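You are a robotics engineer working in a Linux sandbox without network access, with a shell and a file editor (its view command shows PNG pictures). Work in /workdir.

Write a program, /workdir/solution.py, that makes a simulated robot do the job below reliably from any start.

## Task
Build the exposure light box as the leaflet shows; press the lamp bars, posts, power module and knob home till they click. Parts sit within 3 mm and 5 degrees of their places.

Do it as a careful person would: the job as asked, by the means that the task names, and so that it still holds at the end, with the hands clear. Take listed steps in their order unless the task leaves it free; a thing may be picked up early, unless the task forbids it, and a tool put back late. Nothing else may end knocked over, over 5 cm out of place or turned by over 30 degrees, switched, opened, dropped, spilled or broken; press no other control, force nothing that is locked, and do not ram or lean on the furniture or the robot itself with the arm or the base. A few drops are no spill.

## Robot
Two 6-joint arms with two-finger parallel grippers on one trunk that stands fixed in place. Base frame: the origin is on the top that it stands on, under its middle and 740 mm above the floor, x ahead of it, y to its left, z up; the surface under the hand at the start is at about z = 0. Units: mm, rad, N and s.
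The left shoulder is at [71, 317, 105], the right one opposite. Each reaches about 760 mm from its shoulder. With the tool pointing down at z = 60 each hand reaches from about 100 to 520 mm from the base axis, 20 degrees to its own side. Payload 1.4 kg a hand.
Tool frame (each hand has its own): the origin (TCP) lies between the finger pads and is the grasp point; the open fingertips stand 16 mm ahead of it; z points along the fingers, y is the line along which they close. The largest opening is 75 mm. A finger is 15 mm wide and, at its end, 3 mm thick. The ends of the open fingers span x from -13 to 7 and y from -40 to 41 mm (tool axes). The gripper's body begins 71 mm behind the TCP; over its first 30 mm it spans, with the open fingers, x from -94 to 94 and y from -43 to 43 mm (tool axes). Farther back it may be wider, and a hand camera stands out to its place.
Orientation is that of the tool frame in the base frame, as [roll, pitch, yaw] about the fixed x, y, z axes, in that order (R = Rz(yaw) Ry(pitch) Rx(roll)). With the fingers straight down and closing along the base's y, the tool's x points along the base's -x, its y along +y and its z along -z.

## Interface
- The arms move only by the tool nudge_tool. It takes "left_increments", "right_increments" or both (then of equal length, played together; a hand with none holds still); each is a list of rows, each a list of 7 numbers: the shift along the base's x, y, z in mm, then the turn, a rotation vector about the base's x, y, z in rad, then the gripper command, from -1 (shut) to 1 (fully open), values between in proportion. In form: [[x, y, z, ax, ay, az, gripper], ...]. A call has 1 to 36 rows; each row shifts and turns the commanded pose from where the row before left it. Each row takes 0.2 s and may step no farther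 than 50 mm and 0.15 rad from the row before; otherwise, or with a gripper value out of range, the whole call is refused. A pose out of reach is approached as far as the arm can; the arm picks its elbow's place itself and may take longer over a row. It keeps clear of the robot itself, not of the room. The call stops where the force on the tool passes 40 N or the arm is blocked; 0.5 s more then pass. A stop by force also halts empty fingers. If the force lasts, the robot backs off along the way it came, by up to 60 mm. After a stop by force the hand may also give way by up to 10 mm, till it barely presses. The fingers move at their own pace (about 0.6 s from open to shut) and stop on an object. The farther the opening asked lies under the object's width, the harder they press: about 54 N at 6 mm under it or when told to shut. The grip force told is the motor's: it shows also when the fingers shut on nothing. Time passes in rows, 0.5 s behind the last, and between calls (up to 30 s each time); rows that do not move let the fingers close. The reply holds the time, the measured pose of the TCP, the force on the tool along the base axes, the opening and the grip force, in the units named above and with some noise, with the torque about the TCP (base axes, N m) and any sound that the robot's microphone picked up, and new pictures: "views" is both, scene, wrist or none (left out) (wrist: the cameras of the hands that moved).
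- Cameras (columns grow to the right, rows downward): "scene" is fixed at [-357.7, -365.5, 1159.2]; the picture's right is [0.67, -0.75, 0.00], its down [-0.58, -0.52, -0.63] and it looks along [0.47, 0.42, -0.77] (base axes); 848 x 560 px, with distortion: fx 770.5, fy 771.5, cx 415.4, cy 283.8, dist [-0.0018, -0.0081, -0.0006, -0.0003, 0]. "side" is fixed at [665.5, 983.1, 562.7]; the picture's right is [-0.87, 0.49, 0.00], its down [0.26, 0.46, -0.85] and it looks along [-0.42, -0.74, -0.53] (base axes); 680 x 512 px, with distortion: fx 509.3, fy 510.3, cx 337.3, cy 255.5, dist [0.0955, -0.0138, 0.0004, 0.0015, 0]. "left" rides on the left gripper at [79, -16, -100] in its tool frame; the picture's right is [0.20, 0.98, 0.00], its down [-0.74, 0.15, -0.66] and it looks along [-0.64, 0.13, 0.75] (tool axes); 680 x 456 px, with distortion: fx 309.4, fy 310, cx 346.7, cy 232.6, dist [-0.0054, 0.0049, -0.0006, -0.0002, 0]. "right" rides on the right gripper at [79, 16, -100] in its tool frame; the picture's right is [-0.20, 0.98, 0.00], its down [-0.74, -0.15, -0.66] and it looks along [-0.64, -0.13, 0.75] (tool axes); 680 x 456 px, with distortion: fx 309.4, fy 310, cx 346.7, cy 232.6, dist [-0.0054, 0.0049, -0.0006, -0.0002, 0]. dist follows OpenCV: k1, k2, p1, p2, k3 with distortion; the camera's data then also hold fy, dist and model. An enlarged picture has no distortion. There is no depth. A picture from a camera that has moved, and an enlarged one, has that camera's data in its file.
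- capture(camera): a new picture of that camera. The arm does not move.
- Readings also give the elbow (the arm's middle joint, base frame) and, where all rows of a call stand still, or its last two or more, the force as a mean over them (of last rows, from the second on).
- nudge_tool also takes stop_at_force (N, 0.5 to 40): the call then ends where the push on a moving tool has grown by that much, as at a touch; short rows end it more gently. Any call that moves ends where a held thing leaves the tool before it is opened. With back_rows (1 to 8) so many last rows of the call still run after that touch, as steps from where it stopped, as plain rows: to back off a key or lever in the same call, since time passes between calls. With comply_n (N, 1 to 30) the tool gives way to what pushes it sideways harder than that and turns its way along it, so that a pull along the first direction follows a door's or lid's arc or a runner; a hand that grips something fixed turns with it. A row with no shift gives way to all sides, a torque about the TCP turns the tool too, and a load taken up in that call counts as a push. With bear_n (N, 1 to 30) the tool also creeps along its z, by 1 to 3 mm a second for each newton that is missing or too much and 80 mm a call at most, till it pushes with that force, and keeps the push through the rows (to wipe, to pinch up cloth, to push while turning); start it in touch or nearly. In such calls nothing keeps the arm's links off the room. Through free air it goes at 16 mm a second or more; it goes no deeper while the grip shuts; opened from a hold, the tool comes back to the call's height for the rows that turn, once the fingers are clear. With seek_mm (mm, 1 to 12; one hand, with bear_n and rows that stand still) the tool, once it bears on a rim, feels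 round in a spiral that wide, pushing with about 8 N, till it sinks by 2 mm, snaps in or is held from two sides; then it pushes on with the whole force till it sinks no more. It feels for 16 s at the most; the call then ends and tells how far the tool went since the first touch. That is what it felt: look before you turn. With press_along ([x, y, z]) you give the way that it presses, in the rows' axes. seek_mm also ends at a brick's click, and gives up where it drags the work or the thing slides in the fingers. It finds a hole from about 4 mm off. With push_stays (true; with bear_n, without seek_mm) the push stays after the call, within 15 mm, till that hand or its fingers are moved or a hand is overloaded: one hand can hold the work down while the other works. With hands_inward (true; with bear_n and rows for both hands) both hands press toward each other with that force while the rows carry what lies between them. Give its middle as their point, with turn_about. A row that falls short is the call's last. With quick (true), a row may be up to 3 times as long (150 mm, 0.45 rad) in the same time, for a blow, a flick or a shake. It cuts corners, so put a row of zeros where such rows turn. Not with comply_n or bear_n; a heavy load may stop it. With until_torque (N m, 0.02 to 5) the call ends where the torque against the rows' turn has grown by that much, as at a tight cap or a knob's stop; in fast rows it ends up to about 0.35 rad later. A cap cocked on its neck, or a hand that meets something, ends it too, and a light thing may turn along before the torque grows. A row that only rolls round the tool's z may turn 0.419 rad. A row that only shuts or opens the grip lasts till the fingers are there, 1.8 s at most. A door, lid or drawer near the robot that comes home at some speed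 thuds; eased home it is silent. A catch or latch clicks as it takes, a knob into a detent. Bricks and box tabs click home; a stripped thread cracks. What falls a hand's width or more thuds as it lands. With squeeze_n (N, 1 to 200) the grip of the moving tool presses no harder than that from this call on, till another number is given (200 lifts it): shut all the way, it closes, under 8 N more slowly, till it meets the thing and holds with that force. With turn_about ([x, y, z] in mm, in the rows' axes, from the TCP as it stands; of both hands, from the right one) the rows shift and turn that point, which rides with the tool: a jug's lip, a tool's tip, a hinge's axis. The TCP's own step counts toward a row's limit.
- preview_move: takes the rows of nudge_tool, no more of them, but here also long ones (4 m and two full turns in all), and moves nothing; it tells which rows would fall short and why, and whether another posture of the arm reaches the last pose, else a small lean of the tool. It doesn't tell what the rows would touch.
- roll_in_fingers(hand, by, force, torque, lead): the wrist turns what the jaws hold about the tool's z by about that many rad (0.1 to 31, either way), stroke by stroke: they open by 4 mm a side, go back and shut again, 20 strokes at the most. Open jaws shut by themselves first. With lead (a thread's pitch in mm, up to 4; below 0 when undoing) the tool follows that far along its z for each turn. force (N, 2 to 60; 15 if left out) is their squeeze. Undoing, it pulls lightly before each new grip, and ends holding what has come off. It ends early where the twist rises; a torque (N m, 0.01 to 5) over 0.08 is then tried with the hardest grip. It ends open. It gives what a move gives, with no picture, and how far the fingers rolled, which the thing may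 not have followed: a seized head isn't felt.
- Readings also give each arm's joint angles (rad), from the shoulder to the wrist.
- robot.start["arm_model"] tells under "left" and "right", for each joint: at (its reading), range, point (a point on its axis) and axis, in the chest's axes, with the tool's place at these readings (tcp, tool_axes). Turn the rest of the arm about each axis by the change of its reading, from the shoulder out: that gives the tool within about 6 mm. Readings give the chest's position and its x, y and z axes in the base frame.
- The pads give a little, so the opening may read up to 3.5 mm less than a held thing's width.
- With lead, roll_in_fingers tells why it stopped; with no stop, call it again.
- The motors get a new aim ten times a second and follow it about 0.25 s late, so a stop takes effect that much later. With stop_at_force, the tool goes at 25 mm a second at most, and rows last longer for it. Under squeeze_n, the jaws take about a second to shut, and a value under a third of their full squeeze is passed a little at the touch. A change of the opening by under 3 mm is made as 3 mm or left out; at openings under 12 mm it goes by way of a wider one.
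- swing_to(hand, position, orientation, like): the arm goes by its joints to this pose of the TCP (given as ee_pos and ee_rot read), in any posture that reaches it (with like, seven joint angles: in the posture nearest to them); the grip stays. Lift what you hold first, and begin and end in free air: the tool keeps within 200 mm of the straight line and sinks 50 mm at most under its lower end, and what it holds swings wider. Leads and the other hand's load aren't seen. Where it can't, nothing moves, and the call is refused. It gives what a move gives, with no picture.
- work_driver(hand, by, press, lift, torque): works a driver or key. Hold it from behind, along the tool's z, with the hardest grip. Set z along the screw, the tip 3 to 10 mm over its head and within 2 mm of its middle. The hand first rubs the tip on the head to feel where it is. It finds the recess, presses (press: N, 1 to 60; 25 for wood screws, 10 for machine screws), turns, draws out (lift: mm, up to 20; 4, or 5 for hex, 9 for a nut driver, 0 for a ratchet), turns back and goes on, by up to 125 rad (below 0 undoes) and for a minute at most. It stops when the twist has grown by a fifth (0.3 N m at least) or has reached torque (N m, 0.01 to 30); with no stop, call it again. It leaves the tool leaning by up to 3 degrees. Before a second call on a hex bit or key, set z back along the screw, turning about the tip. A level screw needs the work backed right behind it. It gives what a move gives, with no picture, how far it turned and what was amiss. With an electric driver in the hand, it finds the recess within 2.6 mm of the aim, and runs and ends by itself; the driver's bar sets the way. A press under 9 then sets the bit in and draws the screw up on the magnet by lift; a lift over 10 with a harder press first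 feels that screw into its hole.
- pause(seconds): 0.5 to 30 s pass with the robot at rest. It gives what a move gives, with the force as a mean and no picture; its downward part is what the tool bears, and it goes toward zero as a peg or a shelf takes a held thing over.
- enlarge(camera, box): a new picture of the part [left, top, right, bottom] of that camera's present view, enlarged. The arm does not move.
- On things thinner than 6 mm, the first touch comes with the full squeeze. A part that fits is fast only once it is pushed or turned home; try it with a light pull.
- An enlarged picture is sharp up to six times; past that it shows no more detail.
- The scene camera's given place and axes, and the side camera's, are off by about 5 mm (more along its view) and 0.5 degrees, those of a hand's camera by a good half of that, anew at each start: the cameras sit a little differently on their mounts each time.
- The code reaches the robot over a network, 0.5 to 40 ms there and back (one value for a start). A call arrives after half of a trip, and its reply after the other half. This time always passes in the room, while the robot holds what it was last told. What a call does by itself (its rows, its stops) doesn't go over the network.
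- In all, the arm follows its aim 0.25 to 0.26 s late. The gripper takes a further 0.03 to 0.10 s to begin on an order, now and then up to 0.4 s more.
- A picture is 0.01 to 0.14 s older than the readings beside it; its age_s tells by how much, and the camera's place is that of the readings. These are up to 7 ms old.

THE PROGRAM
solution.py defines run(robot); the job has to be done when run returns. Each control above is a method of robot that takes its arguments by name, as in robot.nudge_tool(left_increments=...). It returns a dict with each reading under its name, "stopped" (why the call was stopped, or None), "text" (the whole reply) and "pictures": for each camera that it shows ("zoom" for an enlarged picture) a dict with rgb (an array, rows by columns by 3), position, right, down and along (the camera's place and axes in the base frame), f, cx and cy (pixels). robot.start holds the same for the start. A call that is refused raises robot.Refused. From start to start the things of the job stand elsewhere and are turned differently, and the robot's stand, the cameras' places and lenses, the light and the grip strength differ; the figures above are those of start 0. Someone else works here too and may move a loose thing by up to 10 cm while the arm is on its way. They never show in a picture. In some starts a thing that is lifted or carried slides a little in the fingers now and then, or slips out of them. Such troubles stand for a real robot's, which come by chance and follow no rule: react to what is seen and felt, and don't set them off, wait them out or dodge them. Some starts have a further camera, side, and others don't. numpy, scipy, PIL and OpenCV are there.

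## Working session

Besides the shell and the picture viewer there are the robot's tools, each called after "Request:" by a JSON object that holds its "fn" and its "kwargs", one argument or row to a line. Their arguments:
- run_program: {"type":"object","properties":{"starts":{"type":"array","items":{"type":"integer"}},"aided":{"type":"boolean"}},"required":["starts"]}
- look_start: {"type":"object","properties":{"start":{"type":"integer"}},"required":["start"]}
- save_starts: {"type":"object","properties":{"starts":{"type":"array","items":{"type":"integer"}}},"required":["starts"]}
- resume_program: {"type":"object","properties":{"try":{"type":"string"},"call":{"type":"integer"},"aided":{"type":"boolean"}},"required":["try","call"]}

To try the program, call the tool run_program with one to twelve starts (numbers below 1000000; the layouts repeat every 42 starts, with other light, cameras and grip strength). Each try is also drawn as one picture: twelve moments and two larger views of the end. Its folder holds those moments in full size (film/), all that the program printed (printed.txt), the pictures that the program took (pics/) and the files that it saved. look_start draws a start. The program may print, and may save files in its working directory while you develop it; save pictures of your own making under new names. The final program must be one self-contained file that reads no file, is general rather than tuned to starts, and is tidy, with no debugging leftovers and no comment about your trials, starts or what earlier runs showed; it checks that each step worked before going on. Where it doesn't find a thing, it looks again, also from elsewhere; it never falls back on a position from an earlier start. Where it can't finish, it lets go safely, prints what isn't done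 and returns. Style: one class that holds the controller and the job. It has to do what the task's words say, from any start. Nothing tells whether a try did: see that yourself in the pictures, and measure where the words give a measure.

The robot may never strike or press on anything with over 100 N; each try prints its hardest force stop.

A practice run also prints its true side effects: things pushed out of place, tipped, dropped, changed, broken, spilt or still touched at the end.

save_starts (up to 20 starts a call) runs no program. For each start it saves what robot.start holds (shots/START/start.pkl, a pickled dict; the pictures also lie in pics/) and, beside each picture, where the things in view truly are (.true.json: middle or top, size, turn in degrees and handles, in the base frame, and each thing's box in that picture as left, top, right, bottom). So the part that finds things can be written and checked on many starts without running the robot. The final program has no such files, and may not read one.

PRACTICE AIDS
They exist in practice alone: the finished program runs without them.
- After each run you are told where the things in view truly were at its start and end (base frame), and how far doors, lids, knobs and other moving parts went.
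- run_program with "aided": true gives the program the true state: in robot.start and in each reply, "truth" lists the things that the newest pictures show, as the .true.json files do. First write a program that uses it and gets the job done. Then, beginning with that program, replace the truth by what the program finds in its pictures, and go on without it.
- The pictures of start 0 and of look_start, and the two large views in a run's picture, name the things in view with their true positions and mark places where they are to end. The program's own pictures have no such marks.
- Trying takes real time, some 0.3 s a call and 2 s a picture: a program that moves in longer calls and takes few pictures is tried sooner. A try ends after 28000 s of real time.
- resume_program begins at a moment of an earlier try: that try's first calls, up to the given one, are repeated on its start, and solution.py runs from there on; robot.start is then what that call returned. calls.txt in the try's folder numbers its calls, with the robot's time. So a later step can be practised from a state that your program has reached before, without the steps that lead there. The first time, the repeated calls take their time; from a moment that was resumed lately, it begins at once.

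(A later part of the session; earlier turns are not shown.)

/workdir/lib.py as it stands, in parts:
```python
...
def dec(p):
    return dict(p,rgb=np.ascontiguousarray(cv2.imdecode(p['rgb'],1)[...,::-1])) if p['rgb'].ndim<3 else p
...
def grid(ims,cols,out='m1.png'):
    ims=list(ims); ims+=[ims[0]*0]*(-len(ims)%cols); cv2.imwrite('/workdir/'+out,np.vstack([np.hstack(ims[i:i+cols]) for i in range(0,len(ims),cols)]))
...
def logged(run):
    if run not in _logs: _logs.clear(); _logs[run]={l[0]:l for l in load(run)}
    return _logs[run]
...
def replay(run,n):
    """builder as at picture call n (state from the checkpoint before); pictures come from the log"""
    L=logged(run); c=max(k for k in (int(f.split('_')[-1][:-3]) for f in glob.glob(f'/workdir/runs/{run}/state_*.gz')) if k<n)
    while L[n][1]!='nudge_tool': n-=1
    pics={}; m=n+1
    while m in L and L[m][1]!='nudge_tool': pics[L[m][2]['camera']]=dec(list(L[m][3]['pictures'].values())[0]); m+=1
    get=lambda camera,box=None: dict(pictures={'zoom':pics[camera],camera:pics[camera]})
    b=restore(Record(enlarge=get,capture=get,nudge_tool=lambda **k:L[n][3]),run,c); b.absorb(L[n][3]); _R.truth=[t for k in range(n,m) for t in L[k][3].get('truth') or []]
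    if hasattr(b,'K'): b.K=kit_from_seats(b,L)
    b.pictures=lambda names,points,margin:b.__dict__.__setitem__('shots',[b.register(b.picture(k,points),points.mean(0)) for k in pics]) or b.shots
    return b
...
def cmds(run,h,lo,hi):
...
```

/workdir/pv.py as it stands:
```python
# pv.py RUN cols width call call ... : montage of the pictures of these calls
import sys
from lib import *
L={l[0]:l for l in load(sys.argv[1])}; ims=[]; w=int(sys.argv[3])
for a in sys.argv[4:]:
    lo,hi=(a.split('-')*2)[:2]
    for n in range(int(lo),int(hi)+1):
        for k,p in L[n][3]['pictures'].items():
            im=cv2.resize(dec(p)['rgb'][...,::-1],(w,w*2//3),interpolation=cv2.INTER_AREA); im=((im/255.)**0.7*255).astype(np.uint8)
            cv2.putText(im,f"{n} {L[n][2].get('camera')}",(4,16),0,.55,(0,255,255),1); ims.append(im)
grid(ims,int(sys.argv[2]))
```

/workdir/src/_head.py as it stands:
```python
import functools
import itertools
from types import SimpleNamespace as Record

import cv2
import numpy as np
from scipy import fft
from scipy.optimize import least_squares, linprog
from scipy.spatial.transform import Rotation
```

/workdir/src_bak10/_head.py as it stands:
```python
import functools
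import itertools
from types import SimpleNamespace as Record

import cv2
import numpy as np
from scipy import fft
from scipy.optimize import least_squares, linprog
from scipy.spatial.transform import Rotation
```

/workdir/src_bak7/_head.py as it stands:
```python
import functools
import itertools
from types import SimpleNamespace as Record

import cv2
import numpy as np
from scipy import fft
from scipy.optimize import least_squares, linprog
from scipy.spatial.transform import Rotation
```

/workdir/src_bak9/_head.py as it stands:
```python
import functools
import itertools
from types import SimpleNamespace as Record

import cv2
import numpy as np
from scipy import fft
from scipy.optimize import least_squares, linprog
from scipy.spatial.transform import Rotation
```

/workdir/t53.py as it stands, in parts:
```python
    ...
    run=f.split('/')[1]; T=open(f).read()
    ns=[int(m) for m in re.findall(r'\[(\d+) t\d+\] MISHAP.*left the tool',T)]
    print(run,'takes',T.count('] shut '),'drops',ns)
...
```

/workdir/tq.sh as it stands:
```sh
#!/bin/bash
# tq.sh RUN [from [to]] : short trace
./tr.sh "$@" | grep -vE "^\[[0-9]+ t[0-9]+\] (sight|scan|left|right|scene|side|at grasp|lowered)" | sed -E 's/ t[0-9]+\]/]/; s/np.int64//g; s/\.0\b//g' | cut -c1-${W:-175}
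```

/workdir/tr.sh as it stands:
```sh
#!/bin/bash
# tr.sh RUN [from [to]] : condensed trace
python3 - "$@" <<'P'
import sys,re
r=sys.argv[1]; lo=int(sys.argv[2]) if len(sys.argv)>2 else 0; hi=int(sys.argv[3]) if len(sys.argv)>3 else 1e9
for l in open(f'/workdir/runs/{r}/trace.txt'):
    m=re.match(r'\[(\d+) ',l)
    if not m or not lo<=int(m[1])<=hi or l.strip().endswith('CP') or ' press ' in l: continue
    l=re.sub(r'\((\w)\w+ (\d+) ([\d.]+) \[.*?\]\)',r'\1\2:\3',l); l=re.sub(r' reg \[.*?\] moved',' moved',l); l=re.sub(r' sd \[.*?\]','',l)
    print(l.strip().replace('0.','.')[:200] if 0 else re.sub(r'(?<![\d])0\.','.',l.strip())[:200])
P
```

```bash
cd /workdir; for r in 70 44 56 63 65 66; do echo == $r; ./tr.sh 028_start$r | grep -E "DROP|study|GIVE|left the tool" | grep -v travel: | sed -E 's/ t[0-9]+\]/]/; s/\[[lrs][0-9]+:[^]]*\]//; s/\.0\b//g; s/MISHAP.*/SLIP/' | cut -c1-110; done
```

```text
== 70
[78] DROP lamp bar [ 289. -215.  105.]
[103] study [93 60 34 72] .76 .97  [.   1.   .04] true ([-.1 -.7 -.4] 0 180)
[192] GIVE UP lamp bar
[228] DROP lamp bar [58. 29. 78.]
[252] study [103 54 95 76] .86 .99  [-.   -1.   -.04] true ([.6 .2 .1] .5 90)
[432] study [74 87 57 56] .8 .92  [-.   -1.   -.02] true ([2 .4 1.1] -.1 90)
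[529] DROP power module [-129. -196.   89.]
[553] study [272 -67 -73 121] .97 .82  [. . 1.] true ([.3 -.4 .7] .2 0)
[655] DROP timer knob [ 147. -164.   62.]
[681] study [54 -19 -31 -34 -30 -5] .85 1  [.   .01 1.  ] true ([-29.2 52.9 9] -3.5 0)
[759] DROP corner post [252. -38.  75.]
[782] study [68 3] .67 .73  [-1.   -.01 -.  ] true ([-141.9 10.6 -33.8] 28.7 0)
[800] SLIP
[824] study [67 12] .64 .61  [-.01  1.   -.  ] true ([-150.5 8.4 -34.1] 32.1 0)
[912] DROP corner post [260.  74. 191.]
[935] study [128 84] .75 .94  [-1.   -.02  .01] true ([-137.5 142.4 -44.5] 43 0)
[1062] study [100 74] .71 .88  [-1.   -.04  .02] true ([-138 142.8 -44.9] -36.2 0)
[1086] study [91 42] .68 .88  [-1.   -.01  .  ] true ([-136.8 141.6 -43.2] -39.6 0)
[1169] DROP long wall [-91.  59. 150.]
[1191] study [131 187] .84 .99  [-.09 -.97  .23] true ([132 96.5 -4.6] 29.3 0)
[1242] study [158 96] .76 .99  [-.13 -.99 -.03] true ([116.9 119.7 -7.1] 10.6 0)
== 44
[82] DROP lamp bar [215. -39. 105.]
[104] study [93 66 37 82] .7 .99  [.   1.   .06] true ([0 .3 .5] .3 180)
[211] study [125 68 48 33] .76 .97  [-.    1.   -.01] true ([.2 .1 .3] -.1 90)
[319] GIVE UP lamp bar
[389] study [153 74 38 69] .81 .93  [ .    1.   -.01] true ([.1 .7 ] .5 90)
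[445] study [117 85 59 73] .77 .92  [-.    1.   -.01] true ([.3 -.1 .1] .4 90)
[725] DROP lamp bar [ 21. -30.  76.]
[725] GIVE UP lamp bar
[753] study [110 76 49 37] .83 .88  [ .    1.   -.02] true ([.9 0 .5] -.3 90)
[945] study [221 71 65 113] .95 .88  [-.1   .01  .99] true ([.2 .2 .8] .2 6)
[1019] DROP power module [ -68. -152.   99.]
[1044] study [262 -48 -10 108] .96 .9  [ . -.  1.] true ([.1 -.3 .5] .2 0)
[1121] DROP timer knob [-133. -220.   66.]
[1145] study [38 -29 -26 -21 -33 4] .82 .99  [-.02 -.01  1.  ] true ([.3 -.3 -.6] 3.5 0)
[1225] DROP corner post [ 387. -120.  167.]
[1247] study [9 53] .6 .6  [.01 .99 .15] true ([1.7 -.2 -1.1] .2 98)
[1275] DROP corner post [285. -25.  86.]
[1297] study [136 116] .74 .83  [-.   -.97  .24] true ([.6 .3 -1.4] -.1 76)
[1497] study [103 79] .69 .78  [.01 1.   .  ] true ([-.4 -.4 .1] .2 90)
[2042] GIVE UP corner post
[2070] DROP long wall [-151.  -76.  322.]
[2094] study [179 147] .8 .91  [-.05 -.99 -.1 ] true ([ -.5 .5] -.4 94)
== 56
[102] DROP lamp bar [ 9. 52. 64.]
[124] study [216 12 -10 114] .94 .86  [ .   -.01  1.  ] true ([-.8 .3 .3] -.2 0)
[138] SLIP
[159] study [215 36 61 118] .92 .88  [-.    .01  1.  ] true ([-.8 .3 .2] -.5 0)
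[230] study [121 -8 -4 237] .96 .9  [-.    .01  1.  ] true ([-.3 .8 .2] .4 0)
[251] DROP lamp bar [ 114. -131.   93.]
[274] study [176 70 29 95] .82 .91  [ .  1. -.] true ([-.8 .3 .3] .4 90)
[469] DROP power module [ -54. -121.   60.]
[491] study [209 22 -31 67] .94 .95  [-.11  .    .99] true ([-.4 .5 -.3] .3 6)
[560] study [58 -38 -34 -44 -32 21] .83 .99  [-.85  .52  .08] true ([.1 .1 .3] -2.7 86)
[612] GIVE UP timer knob
[620] SLIP
[643] DROP corner post [307. -72. 110.]
[665] study [-16 -14] .14 .48  [-.02 -1.    .03] true ([51.3 -145.1 -40.8] -5.6 0)
[675] study [-18 -21] .44 .74  [-.72  .69 -.02] true ([-290.9 131.7 -26.4] 2.4 0)
[695] study [-2 -2] .26 .05  [-.08  .99 -.12] true ([-122.8 -114.7 -35.6] -15 0)
[704] study [-5 -5] .17 .48  [-.01  1.    .  ] true ([66.3 -229 -42.1] 1.8 0)
[733] study [155 56] .86 .71  [. . 1.] true ([.2 1.6 -.7] .2 0)
[803] DROP corner post [399. -81. 178.]
[824] study [91 59] .7 .87  [-.02  .97 -.24] true ([-1.2 1.5 -.3] -.9 103)
[845] SLIP
[865] study [123 95] .76 .98  [.08 .98 .16] true ([-.4 1.1 .4] -25.7 81)
[1048] DROP long wall [-270.  -39.  117.]
[1069] study [133 98] .75 .96  [ . -1. -.] true ([-.7 2.4 .1] .3 90)
== 63
[89] DROP lamp bar [87. 25. 77.]
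[112] study [108 15 80 36] .91 .99  [ .11 -.05 -.99] true ([ -.6 -.5] 0 173)
[201] DROP lamp bar [ 190. -193.   92.]
[223] study [242 38 55 112] .94 .85  [-.11 -.09  .99] true ([.1 -.9 -.6] -.2 8)
[396] DROP power module [ -55. -120.   60.]
[419] study [107 -126 10 -31] .92 .99  [-.   -1.   -.01] true ([.6 -.5 .1] -.3 90)
[439] study [112 -116 -2 -4] .93 .99  [-.   -1.   -.01] true ([.6 -.5 ] -.3 90)
[460] study [117 -126 22 -15] .95 .99  [ .   -1.   -.01] true ([.5 -.5 .1] -.4 90)
[482] study [107 12 -113 10] .92 .99  [ .  1. -.] true ([.6 -.5 ] -.3 90)
[505] study [103 2 -141 -10] .9 .99  [ .    1.   -.01] true ([.6 -.5 ] -.3 90)
[505] GIVE UP power module
[530] DROP timer knob [ -63. -128.   70.]
[553] study [0 0 0 0 0 0] .22 0  [.01 1.   .01] true ([146.5 254 36.7] 6.8 0)
[562] study [0 0 0 0 0 0] .24 0  [-.28  .5   .82] true ([-75.8 188.9 31.4] -1.9 0)
[581] study [42 -40 -36 -37 -27 -5] .8 .98  [-.02 -.    1.  ] true ([.2 .2 -.6] -6 0)
[617] study [42 -29 -29 -45 -30 -2] .81 .99  [-.02 -.02  1.  ] true ([.9 0 -.5] -6.3 0)
[686] DROP corner post [183.  56. 173.]
[709] study [-98 -88] .29 .68  [.77 .63 .01] true ([-35.3 221.8 -4.4] -2.3 90)
[719] study [-2 5] .54 .76  [-.77  .63 -.01] true ([-193.5 221.5 -9.1] -2.7 90)
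[740] study [128 74] .74 .85  [ .01  1.   -.  ] true ([.4 -.3 -] -14.1 90)
[836] DROP corner post [262.  74.  90.]
[856] study [86 45] .68 .68  [-.  1. -.] true ([2.6 .5 -1] -.1 90)
[1046] DROP long wall [-217.  -11.  257.]
[1068] study [109 95] .81 .96  [ .04  1.   -.01] true ([.8 .1 .5] -.4 90)
[1096] GIVE UP long wall
== 65
[92] DROP lamp bar [199. -37.  90.]
[116] study [90 26 50 63] .89 .98  [-.   -.02 -1.  ] true ([-.2 -.2 -.1] .4 180)
[215] DROP lamp bar [ 95.  29. 105.]
[239] study [183 15 28 90] .89 .91  [-.08 -.01  1.  ] true ([.4 .7 .4] .5 5)
[423] DROP power module [ 132. -140.   94.]
[448] study [235 -15 -35 102] .94 .9  [-. -.  1.] true ([.3 -.1 .3] -.5 0)
[524] DROP timer knob [ 110. -178.   97.]
[548] study [49 -34 -16 -29 -31 15] .86 .98  [-.01  1.    .09] true ([-.8 0 -.1] -1.9 86)
[571] study [53 -28 -19 -26 -29 4] .88 .97  [-.03  1.    .09] true ([-.8 -.6 -.1] -2 86)
[595] study [50 -37 -25 -24 -25 6] .89 .96  [-.01  1.    .08] true ([-.6 -.6 -.2] -1.6 86)
[662] DROP corner post [205.  38. 159.]
[685] study [111 48] .77 .85  [1.   .01 .01] true ([.5 .5 -.3] 28 90)
[782] DROP corner post [105.  81.  60.]
[804] study [141 127] .76 .89  [. . 1.] true ([0 .6 -.8] .8 0)
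[1007] DROP long wall [-336. -143.  277.]
[1030] study [82 55] .77 .98  [-.16  .99  .04] true ([-1.1 -.2 .2] -.2 90)
[1054] SLIP
[1076] study [118 107] .77 .99  [-.18 -.98  .01] true ([.3 1.5 .9] -.1 91)
== 66
[81] DROP lamp bar [ 273. -215.   69.]
[103] study [107 41 76 59] .82 .93  [-.07 -1.    .01] true ([.9 -.9 .9] -.1 87)
[235] DROP lamp bar [146. -38. 102.]
[258] study [57 200 101 9] .9 .88  [. . 1.] true ([-.6 -.1 .1] 0 0)
[442] study [206 -22 -2 88] .94 .92  [-. -.  1.] true ([-.2 -.5 .8] 0 0)
[462] DROP power module [-199. -311.   85.]
[484] study [77 -73 -92 0] .64 .87  [ .   -.01  1.  ] true ([-8.9 8.1 .6] .1 0)
[522] study [237 -41 -50 91] .92 .88  [-.  .  1.] true ([-.3 -.7 1.3] .5 0)
[598] DROP timer knob [ 153. -253.   58.]
[620] study [41 -20 -18 -39 -23 -1] .78 .99  [.01 .01 1.  ] true ([0 .7 .5] 2 0)
[697] DROP corner post [ 345. -105.  132.]
[719] study [64 27] .63 .52  [ . -1. -.] true ([-.2 .4 -.7] -16.3 90)
[794] DROP corner post [310. -14. 125.]
[816] study [167 139] .8 .71  [ . -.  1.] true ([-2.3 2.4 -1.3] .1 0)
[999] DROP long wall [-214.  -11.  184.]
[1023] study [59 82] .67 .87  [-.   -1.   -.04] true ([.2 -.1 -.1] 0 90)
```

```bash
cd /workdir && W=170 ./tq.sh 028_start70 103 192 | grep -v "make out" | head -24; python3 pv.py 028_start70 3 520 95-103 
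```

```text
[103] study [93 60 34 72] .76 .97 [l227:.7 l221:.73 r109:.86 s96:.85] [.   1.   .04] true ([-.1 -.7 -.4] 0 180)
[103] plan air lamp bar 9.97 right [([ 5 8] [0 -1 ]) ([44 0 13] [ 0 -1])] [0 0 0] [ .64  .5  -.08  .69  .76  .17]
[103] travel: no clear way for the right arm
[108] inspect lamp bar [37] .76 .95 [r203:.75 s28:.8 s32:.8] moved [.4 .8 .9 .3 -.5 ] true ([.3 .1 .4] .1 180)
[108] plan air lamp bar 9.96 right [([ 5 8] [0 -1 ]) ([44 0 13] [ 0 -1])] [0 0 0] [ .85 -.01  .75 -.4   .61  .8 ]
[116] MISHAP RuntimeError(the lamp bar is not where it was)
[120] plan air lamp bar 10.74 right [([-30 5 8] [-.2 -1 ]) ([22 0 14] [-.2 0 -1])] [0 0 0] [ .71  .52 -.14  .9   .82  .32]
[124] inspect lamp bar [26] .73 .93 [r131:.63 s45:.96 s31:.79] moved [.3 .3 -.3 1 -1.9 -.1] true ([.6 .5 -.2] -.1 180)
[124] plan air lamp bar 10.98 right [([-30 5 8] [-.2 -1 ]) ([44 0 13] [ 0 -1])] [0 0 0] [ .12 -.02  .45  .87  .78  .22]
[135] shut 14.9 [.6 -2.4 -.8 .1 .1 .1]
[141] hold 14.9 [.58 .54 .51] .95 [r109:.6 s75:.55 s0:0] moved [-.2 1.7 1.5 -.5 -.3 -] true ([.7 .3 .3] -.2 180)
[141] plan air lamp bar 7.11 right [([-28 4 9] [-.2 -1 -]) ([44 0 13] [ 0 -1])] None [.18 .09 .59 .42 .99 .2 ]
[148] hold 14.9 [.61 .61 .53] .91 [s219:.53 l226:.64 r117:.74 s34:.44] moved [-1.1 -.9 -.8 .5 .2 -.1] true ([-.2 0 -.9] .4 122)
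[160] shut 15.2 [.8 2.8 .6 .1 -.1 ]
[167] hold 15.2 [.57 .57 .56] .93 [s189:.63 r160:.69 l146:.43 s68:.4] moved [-.9 -2.6 -.9 -.2 .8 .1] true ([.8 .3 -.1] .3 122)
[167] plan lamp bar 1.01 [(left [ 54 33] 1 2.1 )]
[174] hold 14.9 [.48 .48 .48] .86 [s215:.45 l151:.45 r135:.49 s83:.59] moved [-1.3 .9 -2.7 .4 -.1 .2] true ([.5 .2 -.9] -.5 90)
[174] MISHAP RuntimeError(the lamp bar is not made out in the fingers)
[176] plan lamp bar 1.38 [(left [ 54 33] 1 2.1 )]
[183] hold 14.9 [.53 .53 .53] .98 [s198:.49 r206:.61 l155:.41 s123:.6] moved [4.7 -1 -2.2 -1 -.1 .1] true ([-.1 -.1 -.3] .4 91)
[183] MISHAP RuntimeError(the lamp bar is not made out in the fingers)
[185] plan lamp bar 2.67 [(left [ 54 33] 1 2.1 )]
[192] hold 14.9 [.49 .48 .48] .87 [s218:.43 r191:.49 l151:.45 s108:.64] moved [-3.2 .4 -2.7 .5 -.2 .4] true ([.7 -.6 -1.5] .3 91)
[192] MISHAP RuntimeError(the lamp bar is not made out in the fingers)
```

View /workdir/m1.png

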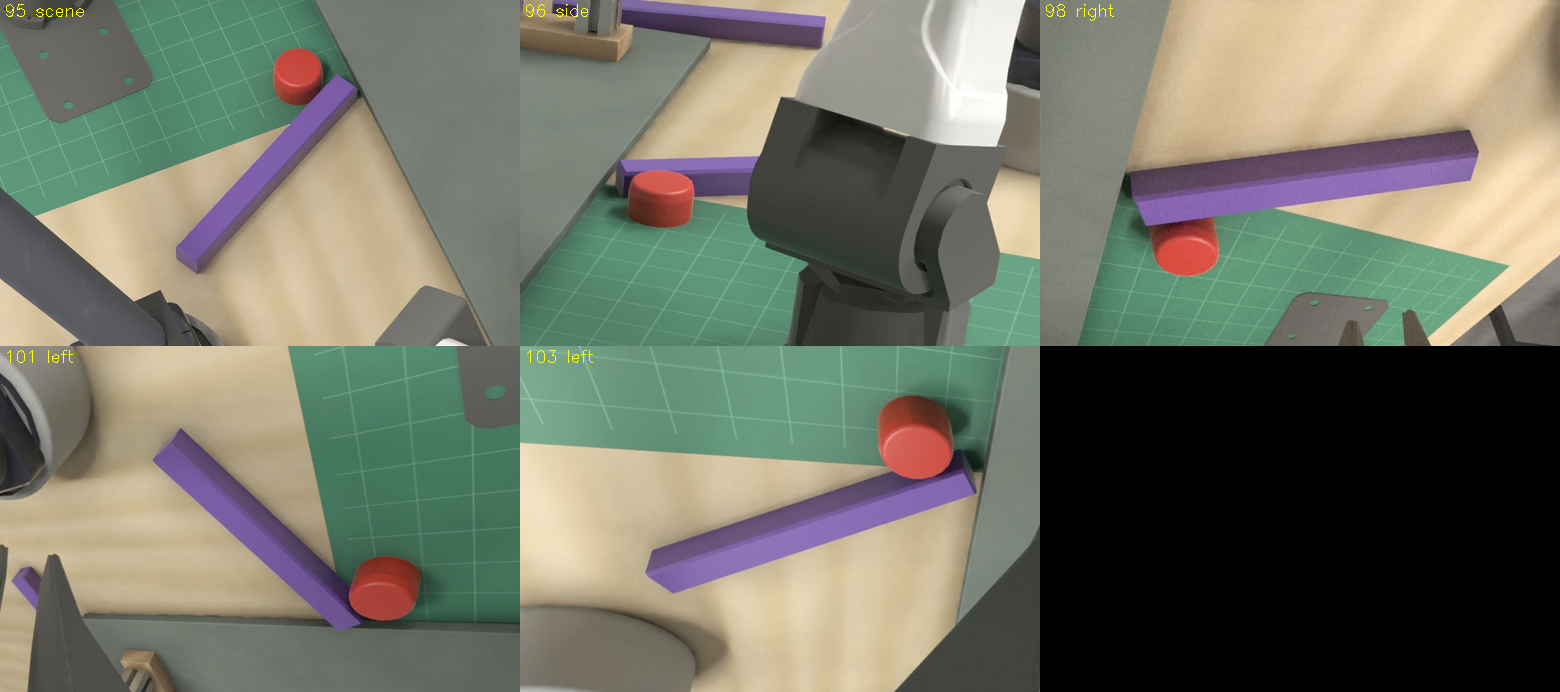

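```bash
cd /workdir && W=170 ./tq.sh 028_start56 560 622 | grep -v "make out" | head -16; W=170 ./tq.sh 028_start63 1068 1102 | grep -v "make out" | head -12; python3 - <<'E'
from lib import *
ims=[]
for run,lo,hi,k in (('028_start56',572,590,3),('028_start63',414,419,3),('028_start63',1060,1068,3),('028_start70',929,935,3)):
    L=logged(run); w=400
    for n in [n for n in range(lo,hi+1) if L[n][3]['pictures']][-k:]:
        p=list(L[n][3]['pictures'].values())[0]
        im=cv2.resize(dec(p)['rgb'][...,::-1],(w,w*2//3),interpolation=cv2.INTER_AREA); im=((im/255.)**0.7*255).astype(np.uint8)
        cv2.putText(im,f"{run[-2:]} {n} {L[n][2].get('camera')}",(4,16),0,.55,(0,255,255),1); ims.append(im)
grid(ims,3)
E
```

```text
[560] study [58 -38 -34 -44 -32 21] .83 .99 [r87:.91 s69:.8 r81:.81 l77:.82] [-.85  .52  .08] true ([.1 .1 .3] -2.7 86)
[560] plan timer knob 9.97 [(left [147 -240 14] 45 2.9 [ 0 -.55]) (left [70 -120 46] 40 3.9 )]
[562] inspect timer knob [10] .76 .97 [s69:.77] moved [.3 -.1 -.1 0  .2] true ([.4 .1 .1] -2.5 86)
[562] plan timer knob 9.98 [(left [148 -240 14] 45 2.9 [ 0 -.55]) (left [70 -120 46] 40 3.9 )]
[573] shut 32.4 [-.5 1.7 .5 .2 -.2 .1]
[579] hold 32.4 [.39 .35 .35] .96 [s69:.34 l52:.49 r5:.1] moved [-.3 -1.3 1 .3 -.3 -.2] true ([-.9 .6 1.8] -4 86)
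[579] MISHAP RuntimeError(the timer knob is not made out in the fingers)
[581] plan timer knob .74 [(left [70 -120 46] 40 3.9 )]
[587] hold 32.4 [.34 .4 .42] .88 [l48:.48 r32:.33 s23:.45] moved [1.4 1.8 1.2 5.9 3.3 -] true ([.1 .8 -] 3.2 32)
[587] MISHAP RuntimeError(the timer knob is not made out in the fingers)
[589] plan timer knob 1.03 [(left [70 -120 46] 40 3.9 )]
[589] travel: no clear way for the left arm
[596] hold 32.4 [.32 .38 .37] .99 [r46:.41 l48:.36] moved [1.9 1.1 2.1 2.4 3.7 -.1] true ([.6 1.2 1.7] 4.3 31)
[596] MISHAP RuntimeError(the timer knob is not made out in the fingers)
[598] plan timer knob 1.56 [(left [70 -120 46] 40 3.9 )]
[604] hold 32.4 [.4 .39 .39] .98 [r51:.41 l48:.32 s36:.51] moved [.7 1.9 .6 1.6 .3 .1] true ([.4 .6 -.8] 3.8 31)
[1068] study [109 95] .81 .96 [s175:.86 l172:.83 l153:.73 l138:.82] [ .04  1.   -.01] true ([.8 .1 .5] -.4 90)
[1068] plan air long wall 18.07 left [([24 4 30] [0 -1 ]) ([48 0 41] [-.9 0 -.5])] [.   .   .15] [-.67  .6  -.22  .66 -.9  -1.79]
[1071] inspect long wall [50] .78 .91 [s190:.89 l140:.62] moved [.1 .2 -.2 -.1 -.1 ] true ([1 .3 .3] -.4 90)
[1071] plan air long wall 18.22 left [([24 4 30] [0 -1 ]) ([48 0 41] [-.9 0 -.5])] [.   .   .15] [-.65  .72 -.43  .86 -1.03 -1.71]
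[1082] shut 62.3 [-.4 -2.2 -3.5 -1.2 .5 -.7]
[1088] hold 62.3 [.39 .47 .39] .92 [s194:.38 l135:.59] moved [-.3 2.3 5.1 0 -.1 -.7] true ([-3.1 -.7 1.2] -.2 89)
[1088] MISHAP RuntimeError(the long wall is not made out in the fingers)
[1092] travel: no clear way for the left arm
[1092] travel: no clear way for the left arm
[1092] MISHAP RuntimeError(no clear way for the left arm)
[1094] travel: no clear way for the left arm
[1094] travel: no clear way for the left arm
```

View /workdir/m1.png

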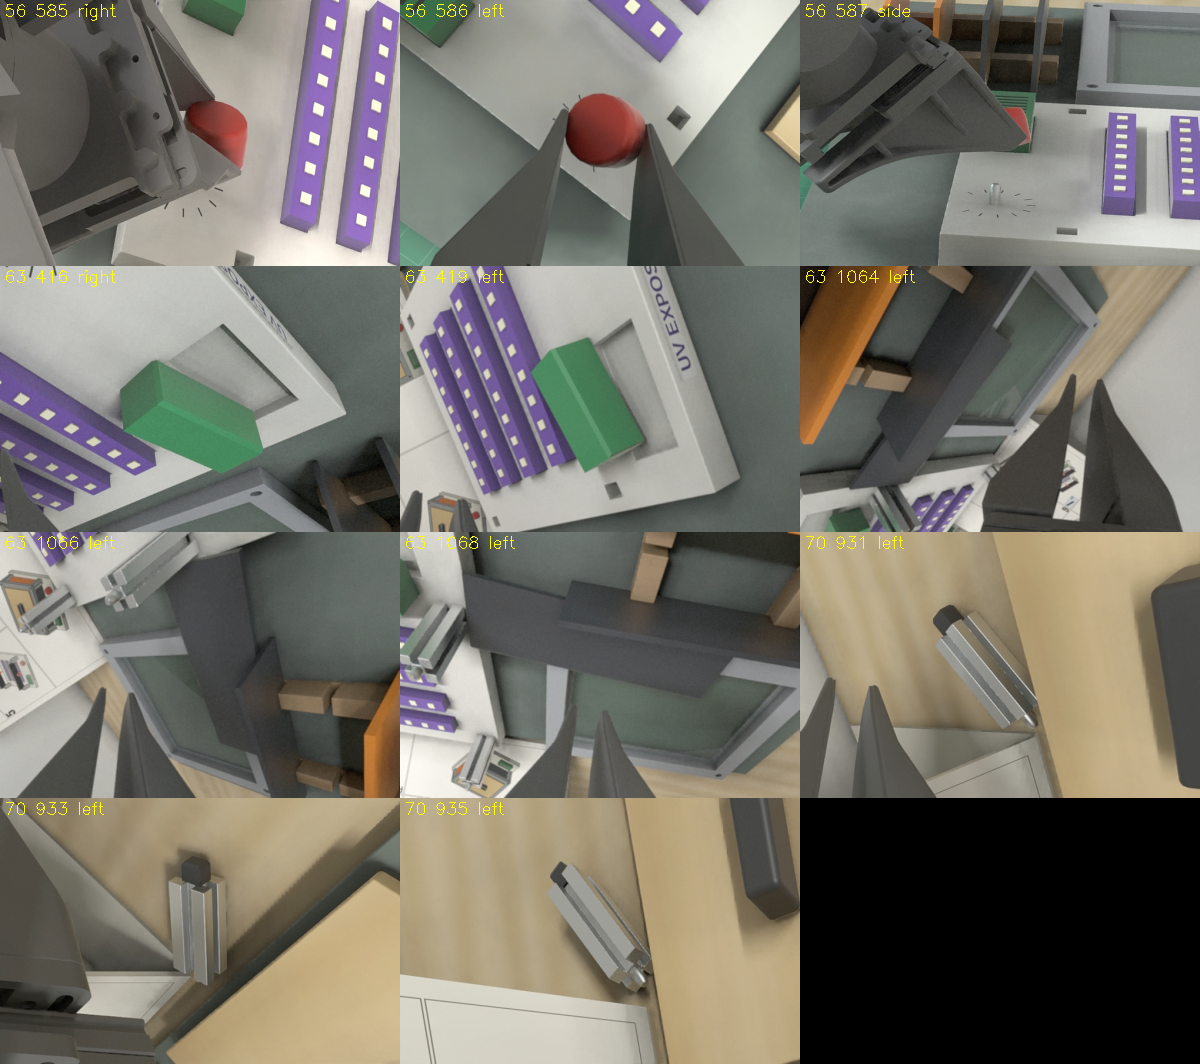

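```bash
cd /workdir && W=130 ./tq.sh 028_start44 1297 1620 | grep -vE "make out|land [1-8]" | head -36; python3 - <<'E'
from lib import *
for r in (70,44,56,65,66):
    L=logged(f'028_start{r}'); T=[t for n in sorted(L)[-12:] for t in L[n][3].get('truth') or [] if t['name']=='long wall' and t['centre'][2]>55]
    print(r,[(t['centre'],t['tilt']) for t in T[-1:]])
E
```

```text
[1297] study [136 116] .74 .83 [r276:.76 s240:.8 s248:.65 r258:.76] [-.   -.97  .24] true ([.6 .3 -1.4] -.1 76)
[1297] plan corner post 3.93 [(right [325 -81 15] 36 8.1 [0 0 0]) (right [-105 80 33] 40 12.4 1.4)]
[1301] inspect corner post [86] .72 .8 [s248:.64 s240:.8 r207:.74] moved [-.4 -.2 .3 0 .5 -.1] true ([.1 .1 -1.1] -.2 76)
[1301] plan corner post 3.92 [(right [324 -81 15] 36 8.4 [0 0 0]) (right [-105 80 33] 40 12.4 1.4)]
[1312] shut 19.2 [-1.4 3.2 -.3 .2 0 .1]
[1318] hold 19.2 [.61 .83 .83] .74 [s142:.81 s126:.83 r69:.87] moved [.8 -4.3 .4 -.5 -.4 -.1] true ([-.6 -.2 -.3] -1.1 76)
[1318] plan corner post 2.59 [(right [-105 80 33] 40 8.9 1.4)]
[1324] hold 19.2 [.73 .73 .73] .88 [l211:.74 s75:.76 r66:.7] moved [-14.1 2.5 -5.2 .1 -.4 1.3] true ([-.2 -.6 -.4] -.6 3)
[1330] hold 19.2 [.7 .7 .68] .85 [l215:.69 s103:.71 r64:.73] moved [7.1 .5 1.2 -.3 -.9 -1] true ([.8 .1 -.3] -.7 1)
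[1336] hold 19.2 [.75 .74 .74] .84 [l185:.75 s105:.73 r65:.77] moved [-1.2 0 .1 .2 .7 .1] true ([0 .2 -.4] -.4 2)
[1342] hold 19.2 [.71 .72 .71] .85 [l210:.72 s101:.71 r65:.74] moved [-.3 .3 0 0  -] true ([-.1 -.5 -.1] -.6 2)
[1344] land 0 [-1.2 .2 -1.6 .3 .2 -] 1.52 [-.5  .  -.8]
[1360] hold 19.2 [.73 .73 .73] .86 [l210:.72 s91:.72 r66:.77] moved [-1.5 .1 -.1 0 0 .2] true ([.5 -.6 .3] -.5 2)
[1378] hold 19.2 [.74 .74 .74] .85 [l210:.74 s102:.74 r65:.76] moved [1.8 -.3 .3 0 -.4 -.2] true ([.6 -.1 ] -.8 2)
[1384] hold 19.2 [.74 .74 .74] .86 [l211:.73 s93:.72 r66:.8] moved [-1.6 .3 -.3 0 .3 .1] true ([.4 -.3 -.3] -.5 2)
[1390] hold 19.2 [.75 .75 .75] .86 [l210:.76 s89:.74 r66:.77] moved [-.5 0 .1 0 0 .1] true ([.1 -.3 -.1] -.3 2)
[1395] land 9 [1.9 1.6 -.5 .3 .2 -.1] .5 [ 2.  -.4  .7]
[1396] MISHAP RuntimeError(the corner post does not go into its seat)
[1399] plan corner post 3.26 [(right [-105 80 33] 40 11.4 1.4)]
[1405] hold 19.2 [.71 .71 .71] .95 [l270:.74 r67:.75 s27:.38] moved [.3 -.1 -.5 0 -.8 .2] true ([.3 -.5 -.5] -.3 2)
[1411] hold 19.2 [.69 .69 .66] .93 [l270:.71 r66:.75 s41:.47] moved [4.2 -.6 .8 .1 .1 -.6] true ([.4 -.8 -.2] -.3 2)
[1417] hold 19.2 [.69 .69 .68] .95 [l271:.73 r66:.76 s27:.12] moved [-2 .5 -.9 0 .3 .2] true ([.8 -.8 -.5] -.7 2)
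[1423] hold 19.2 [.7 .7 .7] .93 [l270:.71 r63:.81 s36:.42] moved [.9 -.2 .6 0 -.1 -.1] true ([.1 -.4 -.6] .2 2)
[1425] land 0 [-2.5 -.9 -.8 .5 .1 .2] .73 [1.3 .  .2]
[1441] hold 19.2 [.7 .7 .7] .96 [l271:.72 r66:.78 s23:.28] moved [-1.5 .1 -.3 0 -.1 .2] true ([.1 -.4 -.3] -.3 2)
[1447] hold 19.2 [.7 .7 .7] .94 [l270:.72 r65:.77 s32:.44] moved [1 -.1 .2 0 .1 -.3] true ([.5 -.1 ] -.8 2)
[1470] SEATED corner post False [2.4 1.4 -.3 4.9 .2 2.3]
[1474] inspect corner post [-25] .31 .83 [s164:.32 r71:.28] moved [-4.7 1.7 .3 2.6 2.6 -1.4] true ([-43.9 1.5 18.7] 2 90)
[1497] study [103 79] .69 .78 [r251:.74 s260:.6 l267:.72 r215:.7] [.01 1.   .  ] true ([-.4 -.4 .1] .2 90)
[1497] MISHAP RuntimeError(the corner post did not go home)
[1499] plan corner post 5.22 [(right [-105 80 43] 30 2 [ 0 -.15]) (right [-105 80 33] 60 8.9 )]
[1503] inspect corner post [34] .62 .96 [s253:.6 r232:.64 s23:.69] moved [.1 -.1 -.1 .3 -.1 -.1] true ([-.4 -.6 ] .1 90)
[1503] plan corner post 5.27 [(right [-105 80 43] 30 1.8 [ 0 -.15]) (right [-105 80 33] 60 8.9 )]
[1514] shut 19.5 [.3 -.5 3.4 .4 .5 .1]
[1519] hold 19.5 [.69 .69 .68] .97 [s230:.66 r209:.73] moved [-6 3.1 -4.2 .8 -.1 -1] true ([.6 -.7 .4] 4.4 90)
[1519] plan corner post .7 [(right [-105 80 33] 60 16.6 )]
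70 []
44 [([553.0, -160.0, 63.0], 0)]
56 [([534.0, 149.0, 63.0], 180)]
65 [([514.0, 113.0, 63.0], 180)]
66 [([549.0, -256.0, 63.0], 0)]
```

```bash
cd /workdir && grep -E "land" runs/028_start44/trace.txt | awk -F'[][ ]' '$2>1340 && $2<1470' | cut -c1-75 | awk '{printf "%s %s %s|", $5,$6,$7}'; echo; grep -E "land|press|SEATED|tamp|MISHAP|plan|lowered" runs/028_start44/trace.txt | awk -F'[][ ]' '$2>1600 && $2<1790' | cut -c1-135 | head -42; python3 - <<'E'
from lib import *
cmds('028_start44','right',1343,1350)
E
```

```text
[-1.2 0.2 -1.6|[-2.1 -0.1 -1.1|[-1.3 0.1 -0.8|[-1.9 0.2 -0.9|[0.5 -0.4 -1.0|[-0.2 1.0 -0.8|[1.2 -1.0 -1.2|[-0.1 0.2 -0.7|[-0.2 -1.1 -1.1|[1.9 1.6 -0.5|[-2.5 -0.9 -0.8|[-1.8 0.4 0.1|[0.0 0.5 -2.0|[-1.5 0.9 -0.6|[0.5 -1.0 -0.6|[-0.2 -1.3 -0.6|[-0.9 0.4 -2.3|
[1606 t2722] SEATED corner post True [0.4 0.1 0.4 0 -0.2 -0.1]
[1606 t2722] plan corner post 1.18 [(right [395.0 -12.0 11.0] 30 20.9 [0 0 0]) (right [-105.0 -80.0 33.0] 30 20.9 0.0)]
[1610 t2725] plan corner post 1.18 [(right [395.0 -12.0 11.0] 30 21.1 [0 0 0]) (right [-105.0 -80.0 33.0] 30 20.9 0.0)]
[1629 t2743] plan corner post 0.34 [(right [-105.0 -80.0 33.0] 30 17.7 0.0)]
[1646 t2772] land 0 [0.1 -0.3 -5.1 0.1 0 0.0] 5.12 [-0.4  0.3  0.6]
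[1647 t2774] lowered [0.1 0.1 1.6 0.2 0.1 0.0] [ 0.3 -0.3  3.5] 19.2
[1648 t2775]   press 8.0 [0.9 -0.8 -0.5 -0.2 -0.1 0.0] [-0.3 -1.1  7.6] 
[1649 t2777]   press 12.0 [0.7 -1.6 -1.1 -0.3 -0.2 0.2] [ 0.4  0.4 11.5] 
[1650 t2778]   press 16.0 [1.5 -2.6 -2.7 -0.6 -0.5 0.1] [ 0.8 -0.1 12.3] snap
[1660 t2788] SEATED corner post True [-0.1 -0.1 -0.2 0.1 0.1 -0.1]
[1660 t2788] plan corner post 10.7 [(right [312.0 -164.0 14.0] 22 1.6 [0.0 0 -0.55]) (right [105.0 -80.0 33.0] 60 14.6 0.0)]
[1682 t2814] plan corner post 0.74 [(right [105.0 -80.0 33.0] 63 16.2 0.0)]
[1698 t2835] land 0 [0.3 7.3 4.8 2.0 -0.2 -0.0] -4.95 [-0.5 -0.5  0.5]
[1701 t2840] land 1 [-1.5 -2.1 -5.4 -0.3 0.1 0.2] 5.34 [-0.7 -0.4 -0.6]
[1702 t2842] lowered [-1.6 -2.0 0.6 0.4 0.1 -0.1] [0.9 0.  1.7] 19.2
[1703 t2843]   press 8.0 [0.7 -1.5 -1.7 -0.5 0 0.0] [7.9 0.9 1.3] 
[1704 t2845]   press 12.0 [-0.7 -3.0 -3.8 -1.0 0 -0.0] [4.4 0.6 7.2] 
[1705 t2846]   press 15.16 [-0.6 -3.6 -4.6 -1.1 0.1 -0.1] [ 4.  -1.5 10.3] 
[1715 t2856] SEATED corner post False [-1.0 -2.1 0 -0.2 0.4 0.3]
[1720 t2868] tamp right [0.8 4.3 3.5 1.1 -0.2 -0.0] 7.37
[1721 t2870]   press 8.0 [1.1 -4.5 -1.2 -1.1 -0.2 -0.0] [-0.6 -1.7  8.4] 
[1722 t2872]   press 12.0 [0.7 -5.1 -1.6 -1.1 -0.3 -0.0] [-1.3 -0.8 12.5] 
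[1723 t2873]   press 16.0 [0.4 -6.2 -1.5 -1.3 -0.1 -0.0] [-1.4 -0.7 15.8] 
[1724 t2875]   press 20.0 [0.7 -7.3 -2.1 -1.5 -0.2 -0.0] [-0.7 -0.8 18.2] 
[1725 t2876]   press 24.0 [0.4 -8.7 -6.2 -2.3 0 -0.1] [-0.2 -0.4 21.7] 
[1726 t2878]   press 28.0 [0 -9.0 -7.4 -2.5 0.1 -0.0] [-0.6 -0.3 24.4] 
[1727 t2879]   press 32.0 [-0.2 -9.4 -7.7 -2.4 0 -0.0] [-0.2  1.5 28.5] 
[1728 t2881]   press 36.0 [0.0 -10.1 -7.9 -2.6 0 0.0] [ 0.1 -0.9 33.4] 
[1731 t2886] MISHAP RuntimeError(the corner post did not go home)
[1733 t2888] plan corner post 0.92 [(right [104.0 -82.0 21.0] 20 18.1 [0 0 0]) (right [105.0 -80.0 33.0] 20 19.9 0.0)]
[1737 t2893] plan corner post 0.92 [(right [104.0 -82.0 21.0] 20 17.7 [0 0 0]) (right [105.0 -80.0 33.0] 20 19.9 0.0)]
[1756 t2912] plan corner post 0.32 [(right [105.0 -80.0 33.0] 20 18.0 0.0)]
[1779 t2933] land 0 [-0.6 0.5 -3.9 0.1 0.2 -0.1] 3.9 [-0.1 -0.3 -0.5]
[1780 t2935] lowered [-1.7 -1.1 0.7 -0.2 0 -0.0] [0.  0.1 2.8] 19.2
[1781 t2936]   press 8.0 [-0.6 -0.3 -0.5 -0.2 -0.3 0.1] [ 1.  -0.6  8.1] 
[1782 t2938]   press 12.0 [0.5 -1.1 -0.5 -0.2 -0.3 -0.1] [-0.8  0.2 10.2] 
[1783 t2939]   press 16.0 [0.1 -1.5 -0.8 -0.2 -0.3 0.1] [-1.   0.6 14.1] 
[1784 t2941]   press 20.0 [0.5 -2.6 -0.9 -0.4 -0.3 -0.0] [-0.4  0.  17. ] 
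[1785 t2942]   press 24.0 [-0.4 -4.3 -2.1 -0.6 -0.4 0.1] [-0.9 -0.9 19.9] 
[1786 t2944]   press 28.0 [-0.2 -6.0 -6.3 -1.4 -0.4 0.1] [ 0.7  0.9 22.9] 
[1787 t2946]   press 32.0 [0.1 -6.6 -6.7 -1.6 -0.3 0.0] [-0.5  1.1 26.3] 
[1788 t2947]   press 36.0 [-0.7 -6.8 -6.9 -1.5 -0.4 0.1] [-0.4 -1.  30.2] 
028_start44 made up -13.6 bias [-0.01 -0.01  0.01 -0.01  0.   -0.01]
1343 5 cmd [170 1043 -887 1366 738 1609] read [166 1083 -962 1417 726 1602] true [170 980 -752 1258 697 1656] cmd-read [-2.4 2.8 2.4 0.8 -0.5 0.0] [-3.4 -0.3 -0.8]
1344 7 cmd [170 1036 -828 1315 738 1607] read [167 1073 -909 1369 725 1603] true [171 977 -715 1217 697 1657] cmd-read [-3.1 1.7 -0.8 0.8 -0.2 -0.0] [-0.5  0.  -0.8]
1345 4 cmd [170 1053 -894 1371 738 1608] read [166 1084 -971 1420 726 1604] true [170 979 -759 1260 697 1658] cmd-read [-3.2 2.5 -2.5 0.7 0.1 0.1] [-1.3 -0.6 -1.2]
1346 5 cmd [169 1045 -890 1369 738 1607] read [164 1105 -993 1438 722 1596] true [167 996 -773 1274 694 1650] cmd-read [-3.0 3.8 5.3 1.1 -0.9 -0.1] [-4.7 -0.3 -1.1]
1347 7 cmd [169 1032 -822 1312 738 1607] read [170 1073 -912 1370 724 1599] true [173 977 -717 1219 695 1654] cmd-read [-2.8 0.8 -0.6 0.9 -0.1 -0.3] [ 5.8 -1.4  0.1]
1348 4 cmd [170 1048 -888 1368 738 1608] read [165 1085 -975 1423 724 1601] true [168 980 -762 1263 695 1655] cmd-read [-3.4 3.3 -1.8 0.8 0.1 0.0] [-5.6 -0.7 -0.5]
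1349 5 cmd [169 1038 -880 1363 738 1607] read [166 1084 -967 1422 723 1607] true [169 979 -756 1262 694 1661] cmd-read [-3.0 2.6 2.4 1.0 -0.8 0.2] [1.7 0.3 0.1]
1350 7 cmd [168 1030 -818 1311 738 1604] read [168 1067 -899 1362 726 1600] true [171 972 -708 1212 697 1654] cmd-read [-3.4 0.9 -1.1 0.8 -0.1 -0.1] [ 2.1 -0.2  2. ]
```

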